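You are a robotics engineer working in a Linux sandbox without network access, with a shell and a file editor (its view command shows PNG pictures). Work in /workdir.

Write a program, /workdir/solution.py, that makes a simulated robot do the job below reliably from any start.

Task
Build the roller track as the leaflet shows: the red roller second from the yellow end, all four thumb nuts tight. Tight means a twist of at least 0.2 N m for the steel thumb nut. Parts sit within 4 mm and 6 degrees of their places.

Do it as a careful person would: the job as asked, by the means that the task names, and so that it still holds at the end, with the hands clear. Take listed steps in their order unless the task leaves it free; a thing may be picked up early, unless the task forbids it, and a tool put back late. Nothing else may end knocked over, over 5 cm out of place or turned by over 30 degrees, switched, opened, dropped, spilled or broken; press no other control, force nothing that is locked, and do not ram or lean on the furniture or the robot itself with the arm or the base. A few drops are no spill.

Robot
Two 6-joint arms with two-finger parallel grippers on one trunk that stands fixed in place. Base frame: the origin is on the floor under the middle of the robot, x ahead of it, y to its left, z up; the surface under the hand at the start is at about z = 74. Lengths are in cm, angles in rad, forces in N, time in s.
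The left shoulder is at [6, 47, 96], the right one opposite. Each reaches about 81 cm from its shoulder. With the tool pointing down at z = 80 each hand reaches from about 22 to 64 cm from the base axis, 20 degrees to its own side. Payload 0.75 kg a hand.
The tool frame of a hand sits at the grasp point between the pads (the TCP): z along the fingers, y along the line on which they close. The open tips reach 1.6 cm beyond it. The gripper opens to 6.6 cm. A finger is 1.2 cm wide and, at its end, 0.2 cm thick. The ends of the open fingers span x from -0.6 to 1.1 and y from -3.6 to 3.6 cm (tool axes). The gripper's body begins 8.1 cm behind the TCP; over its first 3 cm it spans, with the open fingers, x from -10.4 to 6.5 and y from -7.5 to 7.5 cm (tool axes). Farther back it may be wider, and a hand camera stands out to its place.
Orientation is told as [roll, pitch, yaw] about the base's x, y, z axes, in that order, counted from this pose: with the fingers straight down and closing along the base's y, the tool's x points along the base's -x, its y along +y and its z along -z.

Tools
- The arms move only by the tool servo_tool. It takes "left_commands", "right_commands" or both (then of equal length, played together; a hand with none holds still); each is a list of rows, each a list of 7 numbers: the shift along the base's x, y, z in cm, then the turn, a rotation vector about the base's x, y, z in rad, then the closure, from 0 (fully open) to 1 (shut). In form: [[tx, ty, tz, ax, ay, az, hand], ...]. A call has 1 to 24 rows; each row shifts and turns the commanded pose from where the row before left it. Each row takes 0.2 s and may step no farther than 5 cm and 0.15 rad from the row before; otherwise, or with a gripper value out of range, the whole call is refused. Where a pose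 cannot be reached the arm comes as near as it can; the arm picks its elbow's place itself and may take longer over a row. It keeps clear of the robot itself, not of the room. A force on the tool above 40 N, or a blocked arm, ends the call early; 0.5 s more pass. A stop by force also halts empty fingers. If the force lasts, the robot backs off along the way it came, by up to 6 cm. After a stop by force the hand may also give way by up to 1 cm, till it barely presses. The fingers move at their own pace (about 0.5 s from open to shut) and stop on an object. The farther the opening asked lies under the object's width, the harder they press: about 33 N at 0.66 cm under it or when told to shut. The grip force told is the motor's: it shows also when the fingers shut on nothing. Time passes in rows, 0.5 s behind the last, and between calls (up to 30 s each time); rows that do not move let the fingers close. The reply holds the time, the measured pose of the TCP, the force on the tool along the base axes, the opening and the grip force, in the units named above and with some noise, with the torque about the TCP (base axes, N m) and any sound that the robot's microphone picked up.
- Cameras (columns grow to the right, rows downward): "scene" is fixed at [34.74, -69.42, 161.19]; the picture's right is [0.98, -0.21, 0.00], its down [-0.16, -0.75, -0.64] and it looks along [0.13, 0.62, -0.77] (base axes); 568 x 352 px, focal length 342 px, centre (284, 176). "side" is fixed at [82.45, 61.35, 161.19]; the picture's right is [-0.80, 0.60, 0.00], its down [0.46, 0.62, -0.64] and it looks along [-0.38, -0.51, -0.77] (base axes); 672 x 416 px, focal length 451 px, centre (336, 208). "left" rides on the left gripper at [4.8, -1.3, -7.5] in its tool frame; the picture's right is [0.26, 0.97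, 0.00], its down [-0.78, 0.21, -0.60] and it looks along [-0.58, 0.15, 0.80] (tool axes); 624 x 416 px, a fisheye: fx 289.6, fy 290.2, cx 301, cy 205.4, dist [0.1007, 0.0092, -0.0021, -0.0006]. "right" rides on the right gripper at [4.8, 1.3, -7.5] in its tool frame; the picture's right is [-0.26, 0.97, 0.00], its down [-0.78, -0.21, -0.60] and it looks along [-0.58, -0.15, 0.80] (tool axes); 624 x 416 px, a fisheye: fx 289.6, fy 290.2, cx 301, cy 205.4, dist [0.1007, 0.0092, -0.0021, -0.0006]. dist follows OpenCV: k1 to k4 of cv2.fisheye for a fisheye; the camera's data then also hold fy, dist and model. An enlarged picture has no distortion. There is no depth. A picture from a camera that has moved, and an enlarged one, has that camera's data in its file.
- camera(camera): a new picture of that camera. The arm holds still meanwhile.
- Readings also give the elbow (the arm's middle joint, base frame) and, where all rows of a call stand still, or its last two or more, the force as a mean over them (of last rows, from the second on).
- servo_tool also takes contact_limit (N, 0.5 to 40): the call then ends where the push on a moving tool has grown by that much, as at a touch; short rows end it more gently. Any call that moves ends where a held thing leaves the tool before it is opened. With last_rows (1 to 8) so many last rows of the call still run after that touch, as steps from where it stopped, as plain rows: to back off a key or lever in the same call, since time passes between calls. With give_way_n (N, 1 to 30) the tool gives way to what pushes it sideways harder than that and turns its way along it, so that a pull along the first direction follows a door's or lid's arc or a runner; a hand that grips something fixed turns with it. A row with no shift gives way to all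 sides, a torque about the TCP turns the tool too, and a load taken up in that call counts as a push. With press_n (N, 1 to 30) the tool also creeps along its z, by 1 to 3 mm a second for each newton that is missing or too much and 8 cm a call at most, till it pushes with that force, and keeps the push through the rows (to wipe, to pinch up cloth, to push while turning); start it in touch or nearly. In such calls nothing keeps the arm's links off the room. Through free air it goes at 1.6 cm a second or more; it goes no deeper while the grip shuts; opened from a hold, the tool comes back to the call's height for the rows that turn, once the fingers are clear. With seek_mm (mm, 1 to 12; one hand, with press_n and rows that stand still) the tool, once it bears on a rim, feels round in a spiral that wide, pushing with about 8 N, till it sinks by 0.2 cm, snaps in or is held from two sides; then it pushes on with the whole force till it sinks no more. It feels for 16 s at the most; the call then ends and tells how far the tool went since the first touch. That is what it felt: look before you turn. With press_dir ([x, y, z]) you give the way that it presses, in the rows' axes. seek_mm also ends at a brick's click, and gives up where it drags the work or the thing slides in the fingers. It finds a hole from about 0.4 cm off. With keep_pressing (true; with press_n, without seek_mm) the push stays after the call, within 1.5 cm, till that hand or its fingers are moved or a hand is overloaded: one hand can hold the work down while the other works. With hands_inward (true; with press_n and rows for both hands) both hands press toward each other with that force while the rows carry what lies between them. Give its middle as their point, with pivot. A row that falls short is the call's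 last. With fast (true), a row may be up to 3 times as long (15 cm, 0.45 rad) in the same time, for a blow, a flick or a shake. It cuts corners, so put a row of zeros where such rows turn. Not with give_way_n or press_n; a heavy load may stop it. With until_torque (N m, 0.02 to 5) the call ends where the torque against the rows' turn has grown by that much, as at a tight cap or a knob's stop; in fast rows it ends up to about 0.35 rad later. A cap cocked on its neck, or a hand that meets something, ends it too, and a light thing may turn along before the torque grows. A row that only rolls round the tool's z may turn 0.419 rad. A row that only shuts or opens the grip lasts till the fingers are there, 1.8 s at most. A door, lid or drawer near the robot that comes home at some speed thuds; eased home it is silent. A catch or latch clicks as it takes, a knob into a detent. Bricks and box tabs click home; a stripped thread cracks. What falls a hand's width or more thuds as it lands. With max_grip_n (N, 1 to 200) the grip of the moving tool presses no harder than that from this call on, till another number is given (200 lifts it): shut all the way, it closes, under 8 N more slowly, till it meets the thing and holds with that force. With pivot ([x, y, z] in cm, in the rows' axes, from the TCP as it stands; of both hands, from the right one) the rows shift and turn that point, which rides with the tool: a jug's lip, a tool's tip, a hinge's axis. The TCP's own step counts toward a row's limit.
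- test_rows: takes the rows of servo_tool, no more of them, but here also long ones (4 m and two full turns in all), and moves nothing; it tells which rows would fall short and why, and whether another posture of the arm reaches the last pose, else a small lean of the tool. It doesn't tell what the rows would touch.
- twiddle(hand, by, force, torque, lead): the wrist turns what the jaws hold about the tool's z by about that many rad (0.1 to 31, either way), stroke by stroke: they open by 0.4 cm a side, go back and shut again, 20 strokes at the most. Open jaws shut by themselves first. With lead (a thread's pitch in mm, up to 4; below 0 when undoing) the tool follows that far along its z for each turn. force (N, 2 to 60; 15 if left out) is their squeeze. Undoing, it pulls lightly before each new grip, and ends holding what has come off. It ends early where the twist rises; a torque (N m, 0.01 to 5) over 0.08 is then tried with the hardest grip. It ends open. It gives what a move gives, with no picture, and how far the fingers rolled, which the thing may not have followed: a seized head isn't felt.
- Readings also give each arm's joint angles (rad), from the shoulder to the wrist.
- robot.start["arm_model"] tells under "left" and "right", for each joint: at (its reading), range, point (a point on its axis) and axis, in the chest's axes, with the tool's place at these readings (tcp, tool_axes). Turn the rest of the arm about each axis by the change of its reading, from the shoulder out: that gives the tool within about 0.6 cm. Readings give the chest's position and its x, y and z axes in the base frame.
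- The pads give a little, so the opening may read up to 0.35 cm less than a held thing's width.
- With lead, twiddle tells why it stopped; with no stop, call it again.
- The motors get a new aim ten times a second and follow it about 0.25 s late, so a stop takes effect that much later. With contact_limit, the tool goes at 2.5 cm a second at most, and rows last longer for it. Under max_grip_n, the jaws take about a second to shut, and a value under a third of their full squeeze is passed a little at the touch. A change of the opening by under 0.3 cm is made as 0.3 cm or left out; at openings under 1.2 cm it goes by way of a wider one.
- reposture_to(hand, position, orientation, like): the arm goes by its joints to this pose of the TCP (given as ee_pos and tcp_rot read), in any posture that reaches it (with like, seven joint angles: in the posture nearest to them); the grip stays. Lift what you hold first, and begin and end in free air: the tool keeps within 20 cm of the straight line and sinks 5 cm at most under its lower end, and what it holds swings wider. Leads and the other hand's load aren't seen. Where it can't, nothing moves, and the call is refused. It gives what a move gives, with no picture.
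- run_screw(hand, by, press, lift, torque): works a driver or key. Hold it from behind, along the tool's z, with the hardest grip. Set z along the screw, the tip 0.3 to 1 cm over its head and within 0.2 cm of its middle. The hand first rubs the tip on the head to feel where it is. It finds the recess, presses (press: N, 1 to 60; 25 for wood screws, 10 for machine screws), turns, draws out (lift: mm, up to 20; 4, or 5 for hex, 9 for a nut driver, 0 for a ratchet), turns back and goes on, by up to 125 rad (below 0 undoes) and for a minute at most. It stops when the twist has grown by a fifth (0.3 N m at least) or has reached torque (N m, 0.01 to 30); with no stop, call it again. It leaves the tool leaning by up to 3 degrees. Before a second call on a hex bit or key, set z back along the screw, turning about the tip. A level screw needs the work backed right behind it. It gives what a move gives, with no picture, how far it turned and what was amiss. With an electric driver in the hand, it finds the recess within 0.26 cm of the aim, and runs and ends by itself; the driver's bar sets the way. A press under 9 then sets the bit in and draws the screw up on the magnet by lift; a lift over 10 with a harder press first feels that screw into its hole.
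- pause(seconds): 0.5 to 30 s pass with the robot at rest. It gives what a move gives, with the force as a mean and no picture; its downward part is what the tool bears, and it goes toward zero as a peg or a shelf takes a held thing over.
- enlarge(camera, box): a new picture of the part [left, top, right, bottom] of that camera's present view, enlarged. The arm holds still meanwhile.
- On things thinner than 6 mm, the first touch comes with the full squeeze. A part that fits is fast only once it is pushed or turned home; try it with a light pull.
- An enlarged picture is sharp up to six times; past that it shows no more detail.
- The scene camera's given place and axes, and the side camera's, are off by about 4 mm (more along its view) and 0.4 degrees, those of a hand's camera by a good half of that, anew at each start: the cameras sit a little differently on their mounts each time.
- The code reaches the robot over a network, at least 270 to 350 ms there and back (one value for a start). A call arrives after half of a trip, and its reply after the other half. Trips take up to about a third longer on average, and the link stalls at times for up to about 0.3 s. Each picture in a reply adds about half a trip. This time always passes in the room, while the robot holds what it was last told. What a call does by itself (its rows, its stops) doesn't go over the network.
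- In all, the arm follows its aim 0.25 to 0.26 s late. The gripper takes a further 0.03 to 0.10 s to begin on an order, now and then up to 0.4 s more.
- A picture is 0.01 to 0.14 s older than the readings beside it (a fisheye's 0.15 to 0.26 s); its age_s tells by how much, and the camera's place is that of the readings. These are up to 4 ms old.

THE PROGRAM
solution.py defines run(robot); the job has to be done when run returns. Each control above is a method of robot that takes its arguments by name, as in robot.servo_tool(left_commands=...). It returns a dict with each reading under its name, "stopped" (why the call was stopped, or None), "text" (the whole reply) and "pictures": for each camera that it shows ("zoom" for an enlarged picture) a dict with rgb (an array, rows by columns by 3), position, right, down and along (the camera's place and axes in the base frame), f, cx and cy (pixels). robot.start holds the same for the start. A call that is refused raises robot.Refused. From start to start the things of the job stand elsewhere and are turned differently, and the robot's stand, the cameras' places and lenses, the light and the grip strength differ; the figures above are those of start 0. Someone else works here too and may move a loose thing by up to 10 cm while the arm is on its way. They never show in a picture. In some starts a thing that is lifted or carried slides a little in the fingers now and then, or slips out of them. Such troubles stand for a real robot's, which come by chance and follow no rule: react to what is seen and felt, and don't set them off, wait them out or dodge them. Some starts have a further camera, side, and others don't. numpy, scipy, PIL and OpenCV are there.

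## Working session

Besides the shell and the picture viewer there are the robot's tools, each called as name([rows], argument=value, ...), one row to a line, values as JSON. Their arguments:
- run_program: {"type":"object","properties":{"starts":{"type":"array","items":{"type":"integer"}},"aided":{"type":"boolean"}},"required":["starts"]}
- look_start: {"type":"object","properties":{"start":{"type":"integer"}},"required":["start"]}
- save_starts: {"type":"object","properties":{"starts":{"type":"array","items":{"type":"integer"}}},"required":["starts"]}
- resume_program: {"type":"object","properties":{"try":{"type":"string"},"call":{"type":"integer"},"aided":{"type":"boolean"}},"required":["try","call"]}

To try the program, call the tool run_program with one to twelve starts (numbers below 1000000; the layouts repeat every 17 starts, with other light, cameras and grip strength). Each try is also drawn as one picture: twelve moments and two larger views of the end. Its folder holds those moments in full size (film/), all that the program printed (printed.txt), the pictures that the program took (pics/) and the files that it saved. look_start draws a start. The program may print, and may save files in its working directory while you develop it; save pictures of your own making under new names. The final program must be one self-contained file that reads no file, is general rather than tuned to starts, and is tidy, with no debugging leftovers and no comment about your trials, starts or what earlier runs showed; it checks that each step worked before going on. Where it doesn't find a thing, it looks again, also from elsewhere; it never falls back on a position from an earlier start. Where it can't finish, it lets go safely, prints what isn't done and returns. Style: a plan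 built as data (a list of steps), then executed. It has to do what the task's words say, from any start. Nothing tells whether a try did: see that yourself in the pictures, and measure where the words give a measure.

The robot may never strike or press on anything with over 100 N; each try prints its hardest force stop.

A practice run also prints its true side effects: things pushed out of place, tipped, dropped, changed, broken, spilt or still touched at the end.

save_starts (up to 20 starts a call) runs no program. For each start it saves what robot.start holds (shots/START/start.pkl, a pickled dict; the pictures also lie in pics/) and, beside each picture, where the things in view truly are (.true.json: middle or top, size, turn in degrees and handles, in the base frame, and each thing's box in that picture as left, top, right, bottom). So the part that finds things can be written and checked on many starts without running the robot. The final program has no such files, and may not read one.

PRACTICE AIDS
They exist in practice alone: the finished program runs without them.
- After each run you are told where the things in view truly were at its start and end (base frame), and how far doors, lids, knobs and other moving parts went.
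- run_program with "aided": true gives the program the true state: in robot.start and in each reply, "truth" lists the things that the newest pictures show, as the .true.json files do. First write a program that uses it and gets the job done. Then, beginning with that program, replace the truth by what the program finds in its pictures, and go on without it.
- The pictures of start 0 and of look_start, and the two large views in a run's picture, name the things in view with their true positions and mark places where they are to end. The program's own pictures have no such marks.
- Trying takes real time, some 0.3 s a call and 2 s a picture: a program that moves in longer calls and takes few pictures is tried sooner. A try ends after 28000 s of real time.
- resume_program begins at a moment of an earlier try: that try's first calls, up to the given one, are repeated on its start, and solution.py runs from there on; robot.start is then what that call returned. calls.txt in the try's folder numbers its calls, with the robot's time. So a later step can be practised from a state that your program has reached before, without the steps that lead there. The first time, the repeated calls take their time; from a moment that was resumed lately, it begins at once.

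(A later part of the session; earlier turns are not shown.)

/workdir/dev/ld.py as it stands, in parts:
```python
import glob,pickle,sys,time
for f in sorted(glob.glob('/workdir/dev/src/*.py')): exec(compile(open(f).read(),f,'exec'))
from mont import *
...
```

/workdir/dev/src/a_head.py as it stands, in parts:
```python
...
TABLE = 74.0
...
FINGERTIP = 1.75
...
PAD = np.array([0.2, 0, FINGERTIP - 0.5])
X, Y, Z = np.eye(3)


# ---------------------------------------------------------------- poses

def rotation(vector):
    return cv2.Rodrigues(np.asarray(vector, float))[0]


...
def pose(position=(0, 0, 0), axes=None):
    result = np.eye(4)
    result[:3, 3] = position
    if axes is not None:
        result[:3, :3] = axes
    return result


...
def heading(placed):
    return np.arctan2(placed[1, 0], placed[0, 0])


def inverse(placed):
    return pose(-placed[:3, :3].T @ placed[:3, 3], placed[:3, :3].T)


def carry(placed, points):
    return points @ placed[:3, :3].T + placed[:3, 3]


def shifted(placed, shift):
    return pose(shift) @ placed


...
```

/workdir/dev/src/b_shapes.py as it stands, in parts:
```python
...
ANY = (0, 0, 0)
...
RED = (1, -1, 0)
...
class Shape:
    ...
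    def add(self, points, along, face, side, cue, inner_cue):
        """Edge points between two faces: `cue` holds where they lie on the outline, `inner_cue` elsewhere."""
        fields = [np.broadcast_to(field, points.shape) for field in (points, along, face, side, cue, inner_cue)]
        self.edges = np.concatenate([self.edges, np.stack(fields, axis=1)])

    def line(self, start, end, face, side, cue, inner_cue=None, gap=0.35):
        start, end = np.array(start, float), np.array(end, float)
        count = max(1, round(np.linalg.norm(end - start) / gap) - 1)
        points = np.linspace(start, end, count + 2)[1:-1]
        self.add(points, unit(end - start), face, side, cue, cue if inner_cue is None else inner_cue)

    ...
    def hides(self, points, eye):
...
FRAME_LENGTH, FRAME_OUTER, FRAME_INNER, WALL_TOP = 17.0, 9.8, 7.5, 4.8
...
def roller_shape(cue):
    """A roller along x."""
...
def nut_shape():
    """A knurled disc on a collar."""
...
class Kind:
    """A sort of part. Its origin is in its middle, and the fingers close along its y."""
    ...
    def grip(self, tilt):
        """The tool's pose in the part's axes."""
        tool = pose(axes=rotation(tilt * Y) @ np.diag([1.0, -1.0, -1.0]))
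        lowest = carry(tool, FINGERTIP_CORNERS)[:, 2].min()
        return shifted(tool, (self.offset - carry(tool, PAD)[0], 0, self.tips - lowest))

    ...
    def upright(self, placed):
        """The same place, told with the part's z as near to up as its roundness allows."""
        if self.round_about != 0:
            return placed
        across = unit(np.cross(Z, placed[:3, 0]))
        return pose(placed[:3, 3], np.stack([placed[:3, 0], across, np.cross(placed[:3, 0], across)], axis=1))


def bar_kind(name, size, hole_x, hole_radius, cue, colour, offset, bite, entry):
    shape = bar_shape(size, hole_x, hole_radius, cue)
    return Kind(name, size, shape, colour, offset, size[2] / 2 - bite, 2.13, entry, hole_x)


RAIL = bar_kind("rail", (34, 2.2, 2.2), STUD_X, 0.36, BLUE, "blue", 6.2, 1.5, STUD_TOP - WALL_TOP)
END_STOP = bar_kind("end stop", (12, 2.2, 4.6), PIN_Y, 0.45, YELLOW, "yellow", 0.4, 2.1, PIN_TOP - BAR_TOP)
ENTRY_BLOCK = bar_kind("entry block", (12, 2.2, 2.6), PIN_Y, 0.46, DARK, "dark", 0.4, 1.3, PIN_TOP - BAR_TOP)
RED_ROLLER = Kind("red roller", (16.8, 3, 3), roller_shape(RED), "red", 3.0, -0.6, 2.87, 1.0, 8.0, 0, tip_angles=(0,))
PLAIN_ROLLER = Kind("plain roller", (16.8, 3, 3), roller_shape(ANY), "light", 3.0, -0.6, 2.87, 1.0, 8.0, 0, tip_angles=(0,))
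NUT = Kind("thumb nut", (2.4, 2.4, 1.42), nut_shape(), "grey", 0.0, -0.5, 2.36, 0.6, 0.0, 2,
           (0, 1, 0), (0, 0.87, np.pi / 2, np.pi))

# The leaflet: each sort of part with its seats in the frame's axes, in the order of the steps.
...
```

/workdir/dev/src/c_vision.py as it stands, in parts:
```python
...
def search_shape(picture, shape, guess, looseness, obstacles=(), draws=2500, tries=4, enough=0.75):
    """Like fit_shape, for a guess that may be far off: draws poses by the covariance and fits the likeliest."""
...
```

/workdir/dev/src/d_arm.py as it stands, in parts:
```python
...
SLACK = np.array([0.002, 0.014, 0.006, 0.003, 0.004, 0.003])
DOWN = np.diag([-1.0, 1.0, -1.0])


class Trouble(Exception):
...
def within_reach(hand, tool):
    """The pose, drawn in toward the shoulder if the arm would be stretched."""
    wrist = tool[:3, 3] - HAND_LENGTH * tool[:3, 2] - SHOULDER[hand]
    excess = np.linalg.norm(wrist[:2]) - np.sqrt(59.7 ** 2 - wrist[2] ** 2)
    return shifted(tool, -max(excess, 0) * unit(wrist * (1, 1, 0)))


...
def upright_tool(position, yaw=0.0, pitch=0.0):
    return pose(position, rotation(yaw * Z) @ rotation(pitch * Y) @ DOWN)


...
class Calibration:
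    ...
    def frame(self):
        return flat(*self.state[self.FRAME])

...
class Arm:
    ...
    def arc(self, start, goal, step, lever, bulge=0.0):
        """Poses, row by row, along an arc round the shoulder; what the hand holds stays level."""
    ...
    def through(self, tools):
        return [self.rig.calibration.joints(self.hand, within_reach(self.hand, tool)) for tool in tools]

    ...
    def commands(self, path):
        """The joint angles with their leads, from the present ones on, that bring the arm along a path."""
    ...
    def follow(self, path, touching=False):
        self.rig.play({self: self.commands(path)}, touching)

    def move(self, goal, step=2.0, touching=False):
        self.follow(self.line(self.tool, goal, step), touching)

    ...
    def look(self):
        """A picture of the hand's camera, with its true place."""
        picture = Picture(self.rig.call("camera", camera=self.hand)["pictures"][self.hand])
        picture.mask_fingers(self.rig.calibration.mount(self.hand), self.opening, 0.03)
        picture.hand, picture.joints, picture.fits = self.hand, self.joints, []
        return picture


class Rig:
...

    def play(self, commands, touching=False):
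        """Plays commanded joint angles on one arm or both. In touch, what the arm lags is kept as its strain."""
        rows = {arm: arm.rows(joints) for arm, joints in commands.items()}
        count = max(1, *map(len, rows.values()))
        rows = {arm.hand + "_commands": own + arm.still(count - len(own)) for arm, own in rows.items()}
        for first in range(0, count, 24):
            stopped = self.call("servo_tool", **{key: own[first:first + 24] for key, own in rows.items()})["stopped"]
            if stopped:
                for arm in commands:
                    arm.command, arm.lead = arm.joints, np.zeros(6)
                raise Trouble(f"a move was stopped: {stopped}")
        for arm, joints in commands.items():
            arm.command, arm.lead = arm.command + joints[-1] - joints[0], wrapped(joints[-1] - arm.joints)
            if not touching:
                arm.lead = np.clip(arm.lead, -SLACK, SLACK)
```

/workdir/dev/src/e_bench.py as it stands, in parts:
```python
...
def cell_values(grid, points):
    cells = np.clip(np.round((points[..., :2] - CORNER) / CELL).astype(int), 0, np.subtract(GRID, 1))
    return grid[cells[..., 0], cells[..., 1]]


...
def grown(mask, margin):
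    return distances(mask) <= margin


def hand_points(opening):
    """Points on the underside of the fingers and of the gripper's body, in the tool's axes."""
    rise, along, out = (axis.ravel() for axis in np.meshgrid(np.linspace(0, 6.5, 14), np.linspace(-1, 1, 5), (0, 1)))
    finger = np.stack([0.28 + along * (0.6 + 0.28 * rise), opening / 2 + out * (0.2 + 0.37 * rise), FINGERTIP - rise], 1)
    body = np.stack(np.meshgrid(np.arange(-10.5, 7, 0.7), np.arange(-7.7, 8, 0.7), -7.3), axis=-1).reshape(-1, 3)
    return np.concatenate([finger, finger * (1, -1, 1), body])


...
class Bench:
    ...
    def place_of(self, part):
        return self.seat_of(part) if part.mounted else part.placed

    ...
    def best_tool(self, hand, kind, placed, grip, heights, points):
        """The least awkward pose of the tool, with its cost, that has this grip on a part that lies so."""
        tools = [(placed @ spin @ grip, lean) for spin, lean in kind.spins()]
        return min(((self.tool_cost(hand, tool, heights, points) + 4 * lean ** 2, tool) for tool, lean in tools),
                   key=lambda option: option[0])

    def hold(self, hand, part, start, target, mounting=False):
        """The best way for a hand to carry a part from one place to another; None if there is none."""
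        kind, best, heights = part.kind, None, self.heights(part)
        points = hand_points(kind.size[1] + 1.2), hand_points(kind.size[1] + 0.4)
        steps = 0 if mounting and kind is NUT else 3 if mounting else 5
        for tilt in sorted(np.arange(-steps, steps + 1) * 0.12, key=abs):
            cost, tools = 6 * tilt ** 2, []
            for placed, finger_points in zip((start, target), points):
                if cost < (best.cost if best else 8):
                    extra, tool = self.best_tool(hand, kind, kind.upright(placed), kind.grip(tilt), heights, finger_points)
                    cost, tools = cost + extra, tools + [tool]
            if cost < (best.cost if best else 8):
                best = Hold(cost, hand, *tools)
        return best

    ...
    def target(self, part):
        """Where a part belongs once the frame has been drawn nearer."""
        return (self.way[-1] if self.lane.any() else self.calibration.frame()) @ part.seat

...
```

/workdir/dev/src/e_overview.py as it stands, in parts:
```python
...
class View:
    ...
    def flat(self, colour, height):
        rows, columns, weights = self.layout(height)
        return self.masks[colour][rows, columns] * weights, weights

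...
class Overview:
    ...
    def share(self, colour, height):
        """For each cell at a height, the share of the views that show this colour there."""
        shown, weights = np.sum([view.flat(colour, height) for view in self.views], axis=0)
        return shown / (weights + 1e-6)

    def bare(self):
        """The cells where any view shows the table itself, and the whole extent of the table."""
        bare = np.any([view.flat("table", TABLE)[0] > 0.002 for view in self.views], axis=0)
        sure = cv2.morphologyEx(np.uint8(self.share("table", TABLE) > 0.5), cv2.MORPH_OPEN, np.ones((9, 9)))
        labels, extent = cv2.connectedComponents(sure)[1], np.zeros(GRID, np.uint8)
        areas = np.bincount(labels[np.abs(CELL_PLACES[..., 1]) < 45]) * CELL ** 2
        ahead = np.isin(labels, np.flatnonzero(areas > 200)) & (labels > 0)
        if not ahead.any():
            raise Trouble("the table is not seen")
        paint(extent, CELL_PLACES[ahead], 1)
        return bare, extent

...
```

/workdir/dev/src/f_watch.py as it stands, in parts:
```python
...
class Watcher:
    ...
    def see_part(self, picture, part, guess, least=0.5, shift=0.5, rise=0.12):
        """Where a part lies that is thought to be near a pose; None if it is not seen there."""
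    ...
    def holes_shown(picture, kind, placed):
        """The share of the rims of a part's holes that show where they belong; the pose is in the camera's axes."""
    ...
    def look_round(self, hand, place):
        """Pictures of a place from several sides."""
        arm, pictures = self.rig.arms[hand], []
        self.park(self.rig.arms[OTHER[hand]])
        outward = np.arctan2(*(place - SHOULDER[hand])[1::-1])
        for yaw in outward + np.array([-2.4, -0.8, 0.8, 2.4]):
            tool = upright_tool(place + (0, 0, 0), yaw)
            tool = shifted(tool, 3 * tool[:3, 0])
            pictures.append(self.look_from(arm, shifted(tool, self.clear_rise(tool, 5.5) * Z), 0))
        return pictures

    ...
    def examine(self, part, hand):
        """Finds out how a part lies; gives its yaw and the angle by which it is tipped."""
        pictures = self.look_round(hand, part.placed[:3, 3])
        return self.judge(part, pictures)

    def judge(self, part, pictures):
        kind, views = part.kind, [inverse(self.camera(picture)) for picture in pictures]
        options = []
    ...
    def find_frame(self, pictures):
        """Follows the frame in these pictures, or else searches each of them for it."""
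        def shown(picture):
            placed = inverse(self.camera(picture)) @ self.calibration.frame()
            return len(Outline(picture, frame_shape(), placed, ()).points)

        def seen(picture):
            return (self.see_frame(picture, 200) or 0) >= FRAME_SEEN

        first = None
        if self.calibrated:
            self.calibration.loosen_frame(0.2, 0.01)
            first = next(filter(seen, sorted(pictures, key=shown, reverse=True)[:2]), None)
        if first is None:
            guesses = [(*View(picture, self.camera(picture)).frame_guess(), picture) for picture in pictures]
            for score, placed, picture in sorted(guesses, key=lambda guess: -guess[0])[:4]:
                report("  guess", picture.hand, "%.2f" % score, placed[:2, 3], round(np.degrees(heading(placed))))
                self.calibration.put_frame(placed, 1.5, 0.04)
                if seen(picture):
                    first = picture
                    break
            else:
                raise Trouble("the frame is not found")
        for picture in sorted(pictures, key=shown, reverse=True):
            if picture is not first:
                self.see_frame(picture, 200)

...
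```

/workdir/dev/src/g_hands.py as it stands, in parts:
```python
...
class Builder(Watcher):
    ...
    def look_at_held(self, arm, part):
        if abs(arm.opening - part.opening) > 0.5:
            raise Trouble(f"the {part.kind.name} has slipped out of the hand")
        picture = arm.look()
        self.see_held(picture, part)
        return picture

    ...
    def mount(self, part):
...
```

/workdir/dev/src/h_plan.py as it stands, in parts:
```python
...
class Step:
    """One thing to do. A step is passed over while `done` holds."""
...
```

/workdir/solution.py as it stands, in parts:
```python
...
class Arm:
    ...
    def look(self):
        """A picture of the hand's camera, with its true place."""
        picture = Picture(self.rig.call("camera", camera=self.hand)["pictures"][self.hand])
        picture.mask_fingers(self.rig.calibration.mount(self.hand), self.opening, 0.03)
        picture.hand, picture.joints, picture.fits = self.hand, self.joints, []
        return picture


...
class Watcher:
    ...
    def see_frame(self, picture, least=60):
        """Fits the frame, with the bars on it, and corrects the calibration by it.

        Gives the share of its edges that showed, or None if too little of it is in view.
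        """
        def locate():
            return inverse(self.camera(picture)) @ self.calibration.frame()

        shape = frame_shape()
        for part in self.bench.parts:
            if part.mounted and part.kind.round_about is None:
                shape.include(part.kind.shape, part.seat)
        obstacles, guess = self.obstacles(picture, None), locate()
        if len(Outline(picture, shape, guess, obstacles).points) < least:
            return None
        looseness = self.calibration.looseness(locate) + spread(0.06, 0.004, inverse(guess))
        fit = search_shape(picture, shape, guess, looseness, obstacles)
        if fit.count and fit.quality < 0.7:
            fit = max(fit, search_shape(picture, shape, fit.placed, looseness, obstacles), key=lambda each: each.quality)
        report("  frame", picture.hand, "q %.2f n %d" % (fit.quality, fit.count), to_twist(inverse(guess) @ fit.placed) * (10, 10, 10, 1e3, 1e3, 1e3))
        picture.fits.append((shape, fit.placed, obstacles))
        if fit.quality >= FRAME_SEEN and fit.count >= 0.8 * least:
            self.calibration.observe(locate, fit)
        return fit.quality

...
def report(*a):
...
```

```bash
cd /workdir/dev && cat src/g_hands* src/h_plan*
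```

```text
# ---------------------------------------------------------------- handling

STROKE = 2.7
TIGHT = 0.2
WRIST_FRICTION = 0.05
# Poses from the frame's middle (x, y, z, yaw) that show it well once it stands near.
NEAR_VIEWS = ((0, 10, 18, 0), (0, 18, 14, -1.57))


class Builder(Watcher):
    """The actions that the plan is made of. Each checks its own outcome and raises Trouble if it failed."""

    def hover(self, hand, tool, least):
        """Brings the open hand over a pose, clear of all things, and takes a picture from there."""
        arm, rise = self.rig.arms[hand], self.clear_rise(tool, least)
        self.park(self.rig.arms[OTHER[hand]])
        arm.order_opening(FULL_OPENING)
        arm.follow(arm.route(within_reach(hand, shifted(tool, rise * Z)), EMPTY_HEIGHT))
        return arm.look()

    def grip(self, arm, part, take):
        """Lowers the hand round a part and shuts it."""
        kind, held = part.kind, inverse(take) @ part.placed
        width = np.ptp(carry(held, kind.hull())[:, 1]) if kind.round_about is None else kind.size[1]
        arm.open_to(min(width + 1.3, FULL_OPENING))
        for rise, tolerance in ((kind.size[2] / 2 - kind.tips + 1.5, 0.25), (0, 0.16)):
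            arm.move(shifted(take, rise * Z))
            arm.settle(shifted(take, rise * Z), tolerance, tries=2)
        arm.open_to(0)
        report("   opening", "%.2f" % arm.opening, self.rig.reply[arm.hand + "_gripper_force"], 10 * (arm.tool - take)[:3, 3])
        if abs(arm.opening - kind.gripped - width + kind.size[1]) > 0.14:
            raise Trouble(f"the grip on the {kind.name} failed")
        part.held, part.holder, part.taken, part.opening = inverse(arm.tool) @ part.placed, arm, arm.tool, arm.opening
        part.held[1, 3] = 0

    def take(self, part, target, mounting=False):
        """Grips a part so that it can be left at the target; gives the arm and the tool's pose there.

        A part that does not look right has most likely been moved. Only if it is found there again has it tipped over.
        """
        kind = part.kind
        doubted = any(np.linalg.norm(place - part.placed[:2, 3]) < 2 for place in self.doubts)
        for examined in (False, True):
            hold = self.bench.best_hold(part, part.placed, target, mounting)
            if hold is None:
                raise Trouble(f"no hand can carry the {kind.name} there")
            report("TAKE", kind.name, hold.hand, "%.2f" % hold.cost, part.placed[:3, 3], "to", target[:3, 3], "mounting" * mounting)
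            picture = self.hover(hold.hand, hold.take, 4.5)
            seen = self.see_part(picture, part, part.placed, 0.42, 0.6, 0.2)
            if seen is not None and (examined or self.stands_upright(picture, kind, seen)):
                arm, take = self.rig.arms[hold.hand], seen @ inverse(part.placed) @ hold.take
                part.placed = seen
                self.grip(arm, part, take)
                holes = self.holes_shown(self.look_at_held(arm, part), kind, inverse(self.calibration.mount(arm.hand)) @ part.held)
                if doubted or kind is NUT or holes > 0.2:
                    return arm, hold.leave
                self.let_go(arm, part, 1.0)
            if examined or not doubted:
                break
            self.put_right(part, hold.hand)
        self.doubts.append(part.placed[:2, 3])
        raise Trouble(f"the {kind.name} is not where it was")

    def put_right(self, part, hand):
        """Looks at a part from all sides, and turns it upright if it has tipped over."""
        for _ in range(5):
            yaw, angle = self.examine(part, hand)
            if angle == 0:
                return
            hold = self.bench.turning_hold(part, yaw, angle)
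            if hold is None:
                break
            self.turn_over(part, hold)
            hand = hold.hand
        raise Trouble(f"the {part.kind.name} cannot be set upright")

    def turn_over(self, part, hold):
        arm = self.rig.arms[hold.hand]
        report("TURN", part.kind.name, hold.hand, "%.2f" % hold.cost, hold.take[:3, 3], hold.take[:3, 2], hold.leave[:3, 3], hold.leave[:3, 2])
        self.hover(hold.hand, hold.take, 4.5)
        self.grip(arm, part, hold.take)
        self.carry_to(arm, part, shifted(hold.leave, CLEARANCE * Z))
        self.touch_down(arm, part, hold.leave)
        part.placed, part.held = arm.tool @ part.held, None
        arm.open_to(arm.opening + 0.9)
        arm.move(shifted(arm.tool, -3 * arm.tool[:3, 2]), 0.7)
        self.withdraw(arm, arm.opening)

    def withdraw(self, arm, opening):
        arm.open_to(opening)
        arm.move(within_reach(arm.hand, shifted(arm.tool, 4.5 * Z)))

    def let_go(self, arm, part, gap):
        part.placed, part.held = part.kind.upright(arm.tool @ part.held), None
        self.withdraw(arm, part.kind.size[1] + gap)

    def look_at_held(self, arm, part):
        if abs(arm.opening - part.opening) > 0.5:
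            raise Trouble(f"the {part.kind.name} has slipped out of the hand")
        picture = arm.look()
        self.see_held(picture, part)
        return picture

    def carry_to(self, arm, part, goal):
        tools = self.bench.low_way(arm, part, goal)
        report("   carry", len(tools), np.array([tool[2, 3] for tool in tools]))
        end = within_reach(arm.hand, tools[-1])
        arm.follow(arm.line(arm.tool, within_reach(arm.hand, tools[0]), 1.5) + arm.through(tools[1:]) + arm.line(end, goal, 1.5))

    def bring_over(self, arm, part, leave, rise):
        """Carries the held part to above its target, and measures there how it sits in the hand."""
        self.carry_to(arm, part, within_reach(arm.hand, shifted(leave, rise * Z)))
        return self.look_at_held(arm, part)

    @staticmethod
    def aim(part, target, leave):
        """The tool's pose, near the planned one, that puts the held part on its target."""
        kind, now = part.kind, leave @ part.held
        if kind.round_about is None:
            wanted = max((target @ spin for spin, _ in kind.spins()), key=lambda placed: dot(placed[:3, 0], now[:3, 0]))
        else:
            mine, its = now[:3, kind.round_about], target[:3, kind.round_about]
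            wanted = pose(target[:3, 3], rotation(np.cross(mine, its) * np.sign(dot(mine, its))) @ now[:3, :3])
        if np.linalg.norm(rotation_vector(wanted[:3, :3] @ now[:3, :3].T)) > 0.3:
            raise Trouble(f"the {kind.name} has swung too far in the hand")
        return wanted @ inverse(part.held)

    def touch_down(self, arm, part, goal):
        arm.move(shifted(goal, 0.6 * Z))
        for depth in (0.1, 0.3):
            arm.move(shifted(goal, -depth * Z), 0.7, touching=True)
            report("   lay", 10 * (arm.tool - goal)[:3, 3], arm.lead * 1000)
        if arm.tool[2, 3] > goal[2, 3] + 0.8:
            raise Trouble(f"something is in the way of the {part.kind.name}")
        arm.relax()

    def lay_down(self, arm, part, target, leave):
        self.bring_over(arm, part, leave, CLEARANCE + 0.3)
        self.touch_down(arm, part, self.aim(part, target, leave))
        self.let_go(arm, part, 1.0)

    def transfer(self, part, target):
        """Takes a part from the table and lays it down elsewhere on it."""
        arm, leave = self.take(part, target)
        self.lay_down(arm, part, target, leave)
        arm.open_to(FULL_OPENING)
        part.placed = self.see_part(arm.look(), part, flat(*part.placed[:2, 3], heading(part.placed), target[2, 3]), 0.42)
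        if part.placed is None:
            raise Trouble(f"the {part.kind.name} does not lie where it was laid")

    def make_ready(self, part):
        """Lays a part where it is out of the frame's way, and where the hand that will mount it can take it."""
        for _ in range(4):
            now = self.bench.ready_cost(part, part.placed)
            cost, spot = self.bench.next_spot(part) if now > 1.5 else (np.inf, None)
            if cost >= now:
                break
            self.transfer(part, spot)
        if self.bench.ready_cost(part, part.placed) == np.inf:
            raise Trouble(f"the {part.kind.name} cannot be brought within reach")

    def lay_ready(self, kind):
        for part in sorted(self.bench.loose(kind), key=lambda part: part.placed[0, 3]):
            self.make_ready(part)

    def wiggle(self, arm, goal, radius, turn):
        """Circles round a pose that lies below the touch, and turns to and fro."""
        path = []
        for share in np.linspace(0, 1, 17):
            angle, size = 2.5 * 2 * np.pi * share, min(1, 0.45 + share, 10 * (1 - share))
            offset = size * radius * np.array([np.cos(angle), np.sin(angle), 0])
            swung = pose(goal[:3, 3] + offset, rotation(size * turn * np.sin(angle / 1.25) * Z) @ goal[:3, :3])
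            path.append(self.calibration.joints(arm.hand, swung))
        arm.follow(path, touching=True)

    def line_up(self, arm, part, leave):
        """Holds the part just above its seat."""
        kind, seat = part.kind, self.bench.seat_of(part)
        for _ in range(3):
            goal = self.aim(part, seat, leave)
            above = shifted(goal, (kind.entry + 0.4) * Z)
            arm.move(above)
            arm.settle(above, 0.11, kind.size[0] / 3, 5)
            self.look_at_held(arm, part)
            if np.linalg.norm((self.aim(part, seat, leave) - goal)[:3, 3]) < 0.15:
                break

    def height_over_seat(self, arm, part):
        """How far the higher end of the held part is seen to be above its seat."""
        self.look_at_held(arm, part)
        placed = arm.tool @ part.held
        return placed[2, 3] + part.kind.span * abs(placed[2, 0]) - self.bench.seat_of(part)[2, 3]

    def press_in(self, arm, part, leave):
        """Lowers the held part onto its pins or into its slots; tells whether it has gone home."""
        kind, seat = part.kind, self.bench.seat_of(part)
        for depth, enough in ((kind.entry - 0.7, kind.entry - 0.26), (-0.15, 0.35))[kind is NUT:]:
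            offset = depth * Z
            arm.move(shifted(self.aim(part, seat, leave), offset), 1.0, touching=True)
            for radius in (0.2, 0.28, 0.35, 0.42, None):
                height = self.height_over_seat(arm, part)
                report("   insert", kind.name, "%.1f" % depth, radius, round(height - max(depth, 0), 2), 10 * (arm.tool @ part.held - seat)[:2, 3], arm.lead * 1000)
                if height < enough:
                    break
                if radius is None:
                    return False
                # A soft arm that presses down also slides outward, so the circle is shifted against that.
                goal = self.aim(part, seat, leave)
                offset = offset + np.clip((goal - arm.tool)[:3, 3], -0.25, 0.25) * (1, 1, 0)
                self.wiggle(arm, shifted(goal, offset), radius, radius / 10)
                self.calibration.loosen_frame(0.04, 0.002)
        arm.relax()
        return True

    def set_in(self, arm, part, leave):
        kind = part.kind
        rise = 5.3 if kind is NUT else kind.entry + 2.0
        for _ in range(3):
            if not self.check_frame(self.bring_over(arm, part, leave, rise)):
                arm.move(within_reach(arm.hand, shifted(leave, (rise + 3) * Z + 6 * leave[:3, 0])))
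                self.check_frame(self.look_at_held(arm, part))
            self.line_up(arm, part, leave)
            self.unsure = part
            if self.press_in(arm, part, leave):
                return self.let_go(arm, part, 0.7)
        raise Trouble(f"the {kind.name} does not go in")

    def check_seated(self, pictures, part):
        if not self.is_seated(pictures, part):
            self.unsure, part.mounted, part.tight = part, False, False
            raise Trouble(f"the {part.kind.name} is not in its place")

    def mount(self, part):
        self.make_ready(part)
        arm, leave = self.take(part, self.bench.seat_of(part), mounting=True)
        self.set_in(arm, part, leave)
        part.mounted = True
        arm.open_to(FULL_OPENING)
        picture = arm.look()
        self.calibration.loosen_frame(0.03, 0.002)
        self.check_frame(picture)
        self.check_seated([picture], part)

    def straddle(self, arm, part, clearance, behind=0.0):
        """Sets the upright fingers round a nut on its stud, with their tips this far above the rail."""
        axes = rotation(np.cross(arm.tool[:3, 2], -Z)) @ arm.tool[:3, :3]
        place = carry(self.calibration.frame(), np.r_[part.seat[:2, 3], RAIL_TOP + clearance + FINGERTIP])
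        goal = pose(place - behind * axes[:, 0], axes)
        report("   straddle", 10 * (arm.tool - goal)[:3, 3])
        if np.linalg.norm((arm.tool - goal)[:3, 3] * (1, 1, 0.7)) > 0.17:
            arm.move(goal)
            arm.settle(goal, 0.13, 1.0)
            arm.relax()

    def wind_back(self, arm, angle):
        """Lifts the hand off the nut and turns it to a wrist angle."""
        self.withdraw(arm, 4.2)
        arm.fix_command()
        arm.roll(angle)

    def run_down(self, arm, part):
        """Spins a nut down, stroke by stroke, until it meets the rail."""
        self.wind_back(arm, -STROKE)
        for _ in range(10):
            self.straddle(arm, part, 0.6)
            arm.order_opening(0)
            stopped = arm.roll(STROKE, 0.245, until_torque=0.1)
            report("   stroke", stopped, "%.2f %.2f" % (arm.joints[5], arm.opening), self.rig.reply[arm.hand + "_ft_torque"])
            if stopped or abs(arm.opening - NUT.gripped) > 0.3:
                return
            arm.order_opening(4.2)
            arm.roll(-STROKE)

    def snug(self, arm, part):
        """Turns a nut on in short steps; gives the twist that it bore."""
        self.wind_back(arm, -0.5)
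        self.straddle(arm, part, 0.35, 0.15)
        arm.order_opening(0)
        twists = [0.0]
        for angle in -0.5 + 0.06 * np.arange(1, 13):
            if arm.roll(angle, rest=3) or abs(arm.opening - NUT.gripped) > 0.14:
                break
            twists.append(self.rig.reply[arm.hand + "_ft_torque"][2] - WRIST_FRICTION)
            if min(twists[-2:]) > 1.3 * TIGHT:
                break
        report("   snug", [round(each, 2) for each in twists], self.rig.reply[arm.hand + "_gripper_force"], arm.opening)
        return max(map(min, zip(twists, twists[1:])), default=0.0)

    def tighten(self, part):
        seat = self.bench.seat_of(part)
        hold = self.bench.best_hold(part, seat, seat, mounting=True)
        if hold is None:
            raise Trouble("no hand reaches the thumb nut")
        arm, twist = self.rig.arms[hold.hand], 0.0
        self.check_frame(self.hover(hold.hand, hold.take, 4.5))
        for margin in (1.2, 1.15, 1.1, 1.0):
            if twist < TIGHT / 2:
                self.run_down(arm, part)
            twist = max(twist, self.snug(arm, part))
            if twist >= margin * TIGHT:
                break
        self.withdraw(arm, 4.2)
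        if twist < TIGHT:
            raise Trouble("the thumb nut does not get tight")
        part.tight = True
        arm.open_to(FULL_OPENING)
        picture = arm.look()
        self.check_frame(picture)
        self.check_seated([picture], part)

    def wall_grip(self, hand):
        """The tool's pose, in the frame's axes, that pinches the near wall on this hand's side."""
        frame, heights, points = self.calibration.frame(), self.bench.heights(), hand_points(3.8)
        end, near = np.sign(frame[1, 0]) * SIDE[hand], -np.sign(frame[0, 1])
        pinch = pose((STUD_X * end, 8.65 * near, WALL_TOP - 1.4), rotation(np.pi / 2 * (1 + end) * Z))
        options = [pinch @ pose(axes=rotation(tilt * Y) @ np.diag([1.0, -1.0, -1.0])) for tilt in np.arange(0, -0.7, -0.1)]
        return min(options, key=lambda grip: self.bench.tool_cost(hand, frame @ grip, heights, points) + 3 * grip[2, 2])

    def slide_frame(self, grips):
        """Slides the gripped frame along its way."""
        frame = self.calibration.frame()
        for place in self.bench.way[1:]:
            start, count = frame, int(np.linalg.norm((place - frame)[:2, 3]) / 4) + 1
            for share in np.linspace(0, 1, count + 1)[1:]:
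                frame = between(start, place, share)
                self.calibration.put_frame(frame, 0.4, 0.02)
                paths = {arm: [arm.joints] + arm.line(arm.tool, frame @ grip, 1.0) for arm, grip in grips.items()}
                self.rig.play({arm: [joints + arm.lead for joints in path] for arm, path in paths.items()}, touching=True)
                if any(np.linalg.norm((arm.tool - frame @ grip)[:3, 3]) > 2 for arm, grip in grips.items()):
                    raise Trouble("the frame does not follow")

    def draw_frame(self):
        """Pinches the frame's near wall with both hands and draws it to the front of the table."""
        bench, arms = self.bench, self.rig.arms.values()
        self.survey()
        if any(bench.in_lane(part, part.placed) for part in bench.parts if not part.mounted) \
                or np.linalg.norm((self.calibration.frame() - bench.way[0])[:2, 3]) > 1.5:
            raise Trouble("the frame's way is not free")
        grips = {arm: self.wall_grip(arm.hand) for arm in arms}
        for arm in arms:
            arm.order_opening(3.8)
            arm.follow(arm.route(within_reach(arm.hand, shifted(self.calibration.frame() @ grips[arm], 7 * Z)), 90))
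            self.check_frame(arm.look())
        frame = self.calibration.frame()
        for rise in (3.9, 3.9, 0, 0):
            self.rig.play({arm: arm.commands(arm.line(arm.tool, shifted(frame @ grips[arm], rise * Z), 2.0)) for arm in arms})
        try:
            for arm in arms:
                arm.open_to(0)
            if any(abs(arm.opening - 2.25) > 0.3 for arm in arms):
                raise Trouble("the grip on the frame failed")
            self.slide_frame({arm: inverse(frame) @ arm.tool for arm in arms})
        finally:
            self.rig.play({arm: arm.commands([arm.joints]) for arm in arms})
            for arm in arms:
                arm.open_to(4.2)
            self.rig.play({arm: arm.commands(arm.line(arm.tool, within_reach(arm.hand, shifted(arm.tool, 9 * Z)), 2.5))
                           for arm in arms})
        bench.lane[:] = 0
        if sum(self.check_frame(picture) for picture in self.frame_views(NEAR_VIEWS)) < 2 or not bench.frame_is_near():
            raise Trouble("the frame has not come near enough")

    def inspect(self):
        """Looks at the finished track from both sides."""
        pictures = list(self.frame_views(NEAR_VIEWS + ((-6, 6, 16, 0),)))
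        for picture in pictures:
            self.check_frame(picture)
        for part in self.bench.parts:
            self.check_seated(pictures, part)

    def free_hands(self):
        """Lays down what is still held where it was taken from, and moves both hands out of the way."""
        for part in self.bench.parts:
            if part.held is not None:
                arm = part.holder
                try:
                    if abs(arm.opening - part.opening) < 0.5:
                        self.carry_to(arm, part, within_reach(arm.hand, shifted(part.taken, (CLEARANCE + 1) * Z)))
                        self.touch_down(arm, part, part.taken)
                finally:
                    part.held = None
        for arm in self.rig.arms.values():
            if arm.tool[2, 3] < EMPTY_HEIGHT + 3:
                self.withdraw(arm, min(max(arm.opening, 2.4) + 1.0, FULL_OPENING))
            arm.order_opening(FULL_OPENING)
        for arm in self.rig.arms.values():
            self.park(arm)


# ---------------------------------------------------------------- the plan

TRIES_PER_STEP = 7


@dataclass(eq=False)
class Step:
    """One thing to do. A step is passed over while `done` holds."""
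    title: str
    action: Callable
    done: Callable = lambda: False


def build_plan(builder):
    bench = builder.bench
    plan = [Step("find the frame and the parts", builder.survey),
            Step("find a way for the frame", bench.plan_drag, bench.frame_is_near)]
    plan += [Step(f"lay each {kind.name} ready", partial(builder.lay_ready, kind), bench.frame_is_near)
             for kind in (RAIL, END_STOP, ENTRY_BLOCK, NUT, RED_ROLLER, PLAIN_ROLLER)]
    plan += [Step("draw the frame nearer", builder.draw_frame, bench.frame_is_near)]
    for kind in LEAFLET:
        for number, part in enumerate((part for part in bench.parts if part.kind is kind), 1):
            plan.append(Step(f"mount {kind.name} {number}", partial(builder.mount, part), partial(getattr, part, "mounted")))
            if kind is NUT:
                plan.append(Step(f"tighten {kind.name} {number}", partial(builder.tighten, part), partial(getattr, part, "tight")))
    return plan + [Step("check the track", builder.inspect)]


def work_through(plan):
    """Does the steps that are not done yet; gives the one that failed, or None."""
    for step in plan:
        if not step.done():
            try:
                report("STEP", step.title)
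                step.action()
            except Trouble as trouble:
                print(f"{step.title}: {trouble}")
                report("TROUBLE", step.title, trouble)
                return step
    return None


def execute(plan, builder):
    """After a failed step the hands are freed and the plan is taken up from the top, with a fresh look."""
    failures = Counter()
    while True:
        failed = work_through(plan)
        for _ in range(2):
            if work_through([Step("free the hands", builder.free_hands)]) is None:
                break
        failures[failed] += 1
        if failed is None or failures[failed] == TRIES_PER_STEP:
            return failed


def run(robot):
    builder = Builder(robot)
    plan = build_plan(builder)
    failed = execute(plan, builder)
    if failed is None:
        print("The roller track is built, and its four thumb nuts are tight.")
    else:
        print("Not done: " + "; ".join(step.title for step in plan[plan.index(failed):] if not step.done()))
```

```bash
cd /workdir/dev && cat > fin.py <<'P'
"""Builds the final solution.py: src without report(...) and picture.fits."""
import ast, glob, re, sys
text = "".join(open(f).read() for f in sorted(glob.glob("/workdir/dev/src/*.py")))
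text = text.replace("picture.hand, picture.joints, picture.fits = self.hand, self.joints, []", "picture.hand, picture.joints = self.hand, self.joints")
drop = set()
for node in ast.walk(ast.parse(text)):
    if isinstance(node, ast.Expr) and isinstance(node.value, ast.Call):
        name = ast.unparse(node.value.func)
        if name in ("report", "picture.fits.append"):
            drop |= set(range(node.lineno, node.end_lineno + 1))
text = "\n".join(l for i, l in enumerate(text.split("\n"), 1) if i not in drop)
ast.parse(text)
assert "report" not in text and ".fits" not in text and "truth" not in text
open(sys.argv[1] if len(sys.argv) > 1 else "/workdir/solution.py", "w").write(text)
lines = text.split("\n")
print(len(lines), "lines; longest", max(map(len, lines)), "; over 120:", sum(len(l) > 120 for l in lines))
P
python fin.py /tmp/final.py; python -m pyflakes /tmp/final.py 2>&1 | head; python -m pycodestyle --version 2>&1 | head -1; awk 'length>120{print FILENAME":"FNR": "length}' /tmp/final.py | wc -l; awk 'length>120{print FNR": "$0}' /tmp/final.py
python - <<'P'
import ast,re,collections
t=open('/tmp/final.py').read(); T=ast.parse(t)
# unused defs / names
names=collections.Counter(re.findall(r'[A-Za-z_]\w*',t))
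for n in ast.walk(T):
    if isinstance(n,(ast.FunctionDef,ast.ClassDef)) and names[n.name]<2: print('unused def',n.name)
    if isinstance(n,ast.FunctionDef):
        st={x.id for x in ast.walk(n) if isinstance(x,ast.Name) and isinstance(x.ctx,ast.Store)}|{a.arg for a in n.args.args}
        ld={x.id for x in ast.walk(n) if isinstance(x,ast.Name) and isinstance(x.ctx,ast.Load)}
        u=st-ld-{'_','self'}
        if u: print('unused in',n.name,u)
for n in T.body:
    if isinstance(n,ast.Assign):
        for x in ast.walk(n):
            if isinstance(x,ast.Name) and isinstance(x.ctx,ast.Store) and names[x.id]<2: print('unused const',x.id)
P
```

```text
2022 lines; longest 131 ; over 120: 21
python3.13: No module named pyflakes
python3.13: No module named pycodestyle
21
359: PLAIN_ROLLER = Kind("plain roller", (16.8, 3, 3), roller_shape(ANY), "light", 3.0, -0.6, 2.87, 1.0, 8.0, 0, tip_angles=(0,))
380:           np.array([(2.1, 0, -3.8), (2.1, 2.4, -3.8), (2.9, 0, -4.7), (2.9, 2.5, -4.7), (2.8, 0, -5.8), (2.8, 2.7, -5.8),
756:         return self.line(start, up, 2.5) + self.through(self.arc(up, over, step, step / 0.135)) + self.line(over, goal, 2.5)
921:     finger = np.stack([0.28 + along * (0.6 + 0.28 * rise), opening / 2 + out * (0.2 + 0.37 * rise), FINGERTIP - rise], 1)
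947:         return [part for part in self.parts if part is not but and part.held is None and self.place_of(part) is not None]
960:         rests = cv2.morphologyEx(((dark | near) & ~grown(movable, 0.3)).astype(np.uint8), cv2.MORPH_OPEN, np.ones((13, 13)))
1017:                     extra, tool = self.best_tool(hand, kind, kind.upright(placed), kind.grip(tilt), heights, finger_points)
1071:             ways.append((np.sum(places[:, 2] - TABLE + 2 * np.maximum(0, 9 - cell_values(inland, places)) + 20 * cramped)
1098:         cost = 0.02 * np.linalg.norm(middles - part.placed[:2, 3], axis=1) + 0.3 * np.maximum(spans.max(axis=0) - 54, 0) \
1137:         return any(part.mounted for part in self.parts) or np.linalg.norm((self.calibration.frame() - self.way[-1])[:2, 3]) < 2
1228:             hidden = self.screen.hides(carry(self.screen_view, cells.reshape(-1, 3)), (self.screen_view @ self.camera)[:3, 3])
1340:             fit = max(fit, search_shape(picture, shape, fit.placed, looseness, obstacles), key=lambda each: each.quality)
1542:         screen.boxes.append(((-FRAME_LENGTH - 0.2, -FRAME_OUTER - 0.2, 0), (FRAME_LENGTH + 0.2, FRAME_OUTER + 0.2, top)))
1632:                 holes = self.holes_shown(self.look_at_held(arm, part), kind, inverse(self.calibration.mount(arm.hand)) @ part.held)
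1684:         arm.follow(arm.line(arm.tool, within_reach(arm.hand, tools[0]), 1.5) + arm.through(tools[1:]) + arm.line(end, goal, 1.5))
1722:         part.placed = self.see_part(arm.look(), part, flat(*part.placed[:2, 3], heading(part.placed), target[2, 3]), 0.42)
1887:         options = [pinch @ pose(axes=rotation(tilt * Y) @ np.diag([1.0, -1.0, -1.0])) for tilt in np.arange(0, -0.7, -0.1)]
1899:                 self.rig.play({arm: [joints + arm.lead for joints in path] for arm, path in paths.items()}, touching=True)
1917:             self.rig.play({arm: arm.commands(arm.line(arm.tool, shifted(frame @ grips[arm], rise * Z), 2.0)) for arm in arms})
1983:             plan.append(Step(f"mount {kind.name} {number}", partial(builder.mount, part), partial(getattr, part, "mounted")))
1985:                 plan.append(Step(f"tighten {kind.name} {number}", partial(builder.tighten, part), partial(getattr, part, "tight")))
unused in find_frame {'score'}
```

```bash
cd /workdir/dev && cp -r src old/src6 && cat e4.py && cat > p.py <<'P'
from e4 import *
import glob
def any_sub(old,new):
    hits=[f for f in sorted(glob.glob('/workdir/dev/src/*.py')) if old in open(f).read()]
    assert len(hits)==1,(old,hits)
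    t=open(hits[0]).read(); assert t.count(old)==1,(old,t.count(old))
    open(hits[0],'w').write(t.replace(old,new))
any_sub('''RED_ROLLER = Kind("red roller", (16.8, 3, 3), roller_shape(RED), "red", 3.0, -0.6, 2.87, 1.0, 8.0, 0, tip_angles=(0,))
PLAIN_ROLLER = Kind("plain roller", (16.8, 3, 3), roller_shape(ANY), "light", 3.0, -0.6, 2.87, 1.0, 8.0, 0, tip_angles=(0,))
NUT = Kind("thumb nut", (2.4, 2.4, 1.42), nut_shape(), "grey", 0.0, -0.5, 2.36, 0.6, 0.0, 2,
           (0, 1, 0), (0, 0.87, np.pi / 2, np.pi))
''','''RED_ROLLER = roller_kind("red roller", RED, "red")
PLAIN_ROLLER = roller_kind("plain roller", ANY, "light")
NUT = Kind("thumb nut", (2.4, 2.4, 1.42), nut_shape(), "grey", 0.0, -0.5, 2.36, 0.6, 0.0,
           round_about=2, tip_axis=(0, 1, 0), tip_angles=(0, 0.87, np.pi / 2, np.pi))
''')
any_sub('''    return Kind(name, size, shape, colour, offset, size[2] / 2 - bite, 2.13, entry, hole_x)

''','''    return Kind(name, size, shape, colour, offset, size[2] / 2 - bite, 2.13, entry, hole_x)


def roller_kind(name, cue, colour):
    return Kind(name, (16.8, 3, 3), roller_shape(cue), colour, 3.0, -0.6, 2.87, 1.0, 8.0, round_about=0, tip_angles=(0,))

''')
any_sub('''    return Kind(name, (16.8, 3, 3), roller_shape(cue), colour, 3.0, -0.6, 2.87, 1.0, 8.0, round_about=0, tip_angles=(0,))
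''','''    shape = roller_shape(cue)
    return Kind(name, (16.8, 3, 3), shape, colour, 3.0, -0.6, 2.87, 1.0, 8.0, round_about=0, tip_angles=(0,))
''')
any_sub('''(2.9, 2.5, -4.7), (2.8, 0, -5.8), (2.8, 2.7, -5.8),
                    (2.1, 0, -7.3), (2.1, 2.7, -7.3), (-2.0, 0, -4.6), (-2.0, 2.7, -4.6), (-2.0, 0.6, -7.5),
                    (-2.0, 2.7, -7.5)]))''','''(2.9, 2.5, -4.7), (2.8, 0, -5.8),
                    (2.8, 2.7, -5.8), (2.1, 0, -7.3), (2.1, 2.7, -7.3), (-2.0, 0, -4.6), (-2.0, 2.7, -4.6),
                    (-2.0, 0.6, -7.5), (-2.0, 2.7, -7.5)]))''')
any_sub('''        return self.line(start, up, 2.5) + self.through(self.arc(up, over, step, step / 0.135)) + self.line(over, goal, 2.5)
''','''        across = self.through(self.arc(up, over, step, step / 0.135))
        return self.line(start, up, 2.5) + across + self.line(over, goal, 2.5)
''')
any_sub('''    finger = np.stack([0.28 + along * (0.6 + 0.28 * rise), opening / 2 + out * (0.2 + 0.37 * rise), FINGERTIP - rise], 1)
''','''    finger = np.c_[0.28 + along * (0.6 + 0.28 * rise), opening / 2 + out * (0.2 + 0.37 * rise), FINGERTIP - rise]
''')
any_sub('''        return [part for part in self.parts if part is not but and part.held is None and self.place_of(part) is not None]
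''','''        return [part for part in self.parts
                if part is not but and part.held is None and self.place_of(part) is not None]
''')
any_sub('''        rests = cv2.morphologyEx(((dark | near) & ~grown(movable, 0.3)).astype(np.uint8), cv2.MORPH_OPEN, np.ones((13, 13)))
        taken = (~bare & ~grown(movable, 2.5) | grown(rests, 0.2)).astype(np.uint8)
        taken = cv2.morphologyEx(taken, cv2.MORPH_OPEN, np.ones((5, 5))) > 0
''','''        rests = despeckled((dark | near) & ~grown(movable, 0.3), 13)
        taken = despeckled(~bare & ~grown(movable, 2.5) | grown(rests, 0.2), 5) > 0
''')
any_sub('''        sure = cv2.morphologyEx(np.uint8(self.share("table", TABLE) > 0.5), cv2.MORPH_OPEN, np.ones((9, 9)))
''','''        sure = despeckled(self.share("table", TABLE) > 0.5, 9)
''')
any_sub('''def hand_points(opening):''','''def despeckled(mask, cells):
    return cv2.morphologyEx(mask.astype(np.uint8), cv2.MORPH_OPEN, np.ones((cells, cells)))


def hand_points(opening):''')
any_sub('''            for placed, finger_points in zip((start, target), points):
                if cost < (best.cost if best else 8):
                    extra, tool = self.best_tool(hand, kind, kind.upright(placed), kind.grip(tilt), heights, finger_points)
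''','''            for placed, fingers in zip((start, target), points):
                if cost < (best.cost if best else 8):
                    extra, tool = self.best_tool(hand, kind, kind.upright(placed), kind.grip(tilt), heights, fingers)
''')
any_sub('''            ways.append((np.sum(places[:, 2] - TABLE + 2 * np.maximum(0, 9 - cell_values(inland, places)) + 20 * cramped)
                         + 3 * np.sum(cell_values(heights, places) - TABLE), tools))
''','''            near_edge = np.maximum(0, 9 - cell_values(inland, places))
            over_things = cell_values(heights, places) - TABLE
            ways.append((np.sum(places[:, 2] - TABLE + 2 * near_edge + 20 * cramped + 3 * over_things), tools))
''')
any_sub('''        cost = 0.02 * np.linalg.norm(middles - part.placed[:2, 3], axis=1) + 0.3 * np.maximum(spans.max(axis=0) - 54, 0) \\
''','''        cost = 0.02 * np.linalg.norm(middles - part.placed[:2, 3], axis=1) \\
            + 0.3 * np.maximum(spans.max(axis=0) - 54, 0) \\
''')
any_sub('''        return any(part.mounted for part in self.parts) or np.linalg.norm((self.calibration.frame() - self.way[-1])[:2, 3]) < 2
''','''        short_by = np.linalg.norm((self.calibration.frame() - self.way[-1])[:2, 3])
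        return short_by < 2 or any(part.mounted for part in self.parts)
''')
any_sub('''            hidden = self.screen.hides(carry(self.screen_view, cells.reshape(-1, 3)), (self.screen_view @ self.camera)[:3, 3])
''','''            eye = (self.screen_view @ self.camera)[:3, 3]
            hidden = self.screen.hides(carry(self.screen_view, cells.reshape(-1, 3)), eye)
''')
any_sub('''            fit = max(fit, search_shape(picture, shape, fit.placed, looseness, obstacles), key=lambda each: each.quality)
''','''            again = search_shape(picture, shape, fit.placed, looseness, obstacles)
            fit = again if again.quality > fit.quality else fit
''')
any_sub('''        screen.boxes.append(((-FRAME_LENGTH - 0.2, -FRAME_OUTER - 0.2, 0), (FRAME_LENGTH + 0.2, FRAME_OUTER + 0.2, top)))
''','''        x, y = FRAME_LENGTH + 0.2, FRAME_OUTER + 0.2
        screen.boxes.append(((-x, -y, 0), (x, y, top)))
''')
any_sub('''                holes = self.holes_shown(self.look_at_held(arm, part), kind, inverse(self.calibration.mount(arm.hand)) @ part.held)
''','''                picture = self.look_at_held(arm, part)
                holes = self.holes_shown(picture, kind, inverse(self.calibration.mount(arm.hand)) @ part.held)
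''')
any_sub('''        end = within_reach(arm.hand, tools[-1])
        arm.follow(arm.line(arm.tool, within_reach(arm.hand, tools[0]), 1.5) + arm.through(tools[1:]) + arm.line(end, goal, 1.5))
''','''        first, last = within_reach(arm.hand, tools[0]), within_reach(arm.hand, tools[-1])
        arm.follow(arm.line(arm.tool, first, 1.5) + arm.through(tools[1:]) + arm.line(last, goal, 1.5))
''')
any_sub('''        part.placed = self.see_part(arm.look(), part, flat(*part.placed[:2, 3], heading(part.placed), target[2, 3]), 0.42)
''','''        laid = flat(*part.placed[:2, 3], heading(part.placed), target[2, 3])
        part.placed = self.see_part(arm.look(), part, laid, 0.42)
''')
any_sub('''        options = [pinch @ pose(axes=rotation(tilt * Y) @ np.diag([1.0, -1.0, -1.0])) for tilt in np.arange(0, -0.7, -0.1)]
''','''        options = [pinch @ pose(axes=rotation(tilt * Y) @ ONTO) for tilt in np.arange(0, -0.7, -0.1)]
''')
any_sub('''        tool = pose(axes=rotation(tilt * Y) @ np.diag([1.0, -1.0, -1.0]))
''','''        tool = pose(axes=rotation(tilt * Y) @ ONTO)
''')
any_sub('''X, Y, Z = np.eye(3)
''','''X, Y, Z = np.eye(3)
# The axes of a tool that points down: in the base's axes, and in those of a body that it grips.
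DOWN, ONTO = np.diag([-1.0, 1.0, -1.0]), np.diag([1.0, -1.0, -1.0])
''')
any_sub('''DOWN = np.diag([-1.0, 1.0, -1.0])

''','''
''')
any_sub('''                self.rig.play({arm: [joints + arm.lead for joints in path] for arm, path in paths.items()}, touching=True)
''','''                self.rig.play({arm: np.add(path, arm.lead) for arm, path in paths.items()}, touching=True)
''')
any_sub('''        for rise in (3.9, 3.9, 0, 0):
            self.rig.play({arm: arm.commands(arm.line(arm.tool, shifted(frame @ grips[arm], rise * Z), 2.0)) for arm in arms})
''','''        for rise in (3.9, 3.9, 0, 0):
            self.rig.move({arm: shifted(frame @ grips[arm], rise * Z) for arm in arms}, 2.0)
''')
any_sub('''            self.rig.play({arm: arm.commands(arm.line(arm.tool, within_reach(arm.hand, shifted(arm.tool, 9 * Z)), 2.5))
                           for arm in arms})
''','''            self.rig.move({arm: within_reach(arm.hand, shifted(arm.tool, 9 * Z)) for arm in arms}, 2.5)
''')
any_sub('''    def play(self, commands, touching=False):''','''    def move(self, goals, step):
        """Moves the arms together, each along a straight line."""
        self.play({arm: arm.commands(arm.line(arm.tool, goal, step)) for arm, goal in goals.items()})

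    def play(self, commands, touching=False):''')
any_sub('''            plan.append(Step(f"mount {kind.name} {number}", partial(builder.mount, part), partial(getattr, part, "mounted")))
            if kind is NUT:
                plan.append(Step(f"tighten {kind.name} {number}", partial(builder.tighten, part), partial(getattr, part, "tight")))
''','''            name = f"{kind.name} {number}"
            plan.append(Step(f"mount {name}", partial(builder.mount, part), partial(getattr, part, "mounted")))
            if kind is NUT:
                plan.append(Step(f"tighten {name}", partial(builder.tighten, part), partial(getattr, part, "tight")))
''')
any_sub('''            for score, placed, picture in sorted(guesses, key=lambda guess: -guess[0])[:4]:
                report("  guess", picture.hand, "%.2f" % score, placed[:2, 3]''','''            for _, placed, picture in sorted(guesses, key=lambda guess: -guess[0])[:4]:
                report("  guess", picture.hand, "%.2f" % _, placed[:2, 3]''')
any_sub('''upright_tool(place + (0, 0, 0), yaw)''','''upright_tool(place, yaw)''')
any_sub('''        pictures = self.look_round(hand, part.placed[:3, 3])
        return self.judge(part, pictures)

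    def judge(self, part, pictures):
''','''        pictures = self.look_round(hand, part.placed[:3, 3])
''')
P
python p.py && python fin.py /tmp/final.py && awk 'length>120{print FNR": "$0}' /tmp/final.py; grep -n "rests\b" src/e_bench.py; grep -n -B3 -A4 "^class Trouble" /tmp/final.py; grep -n "judge" -r src *.py | head
```

```text
import re
def sub(f,a,b,n=1):
    s=open('src/'+f).read(); assert s.count(a)>=1,(f,a); assert n!=1 or s.count(a)==1,(f,a,s.count(a)); open('src/'+f,'w').write(s.replace(a,b))
def fn(f,name,new,indent='    '):
    "replace a def (with decorators) up to the next def at the same indent"
    s=open('src/'+f).read()
    m=re.search(r'(?:^%s@\w+\n)?^%sdef %s\(.*?(?=^\n+(?:%s(?:def |@)|\S)|\Z)'%(indent,indent,name,indent),s,re.S|re.M); assert m,(f,name)
    open('src/'+f,'w').write(s[:m.start()]+new.strip('\n')+('\n' if new.strip() else '')+s[m.end()+(0 if new.strip() else 1):])
2042 lines; longest 120 ; over 120: 0
93:        """Notes what is neither bare table, nor the frame, nor a part: the roller rests and the leaflet."""
100:        rests = despeckled((dark | near) & ~grown(movable, 0.3), 13)
101:        taken = despeckled(~bare & ~grown(movable, 2.5) | grown(rests, 0.2), 5) > 0
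102:        leaning = np.where(grown(rests, 4) | grown(movable, 4), 0, 1.7 * (CELL_PLACES[..., 0] - 64))
106:        """Where a part rests on the frame; a nut that has not been screwed down rests on top of the thread."""
246:        """Finds where upright hands reach all four studs, and a way there that passes the roller rests."""
570-SLACK = np.array([0.002, 0.014, 0.006, 0.003, 0.004, 0.003])
571-
572-
573:class Trouble(Exception):
574-    """A step did not work out."""
575-
576-
577-def forward(hand, joints):
p.py:151:        return self.judge(part, pictures)
p.py:153:    def judge(self, part, pictures):
t6.py:17:        try: r=b.judge(p,P)
y7.py:8:    yaw,angle=w.judge(part,P); t0=time.time()
```

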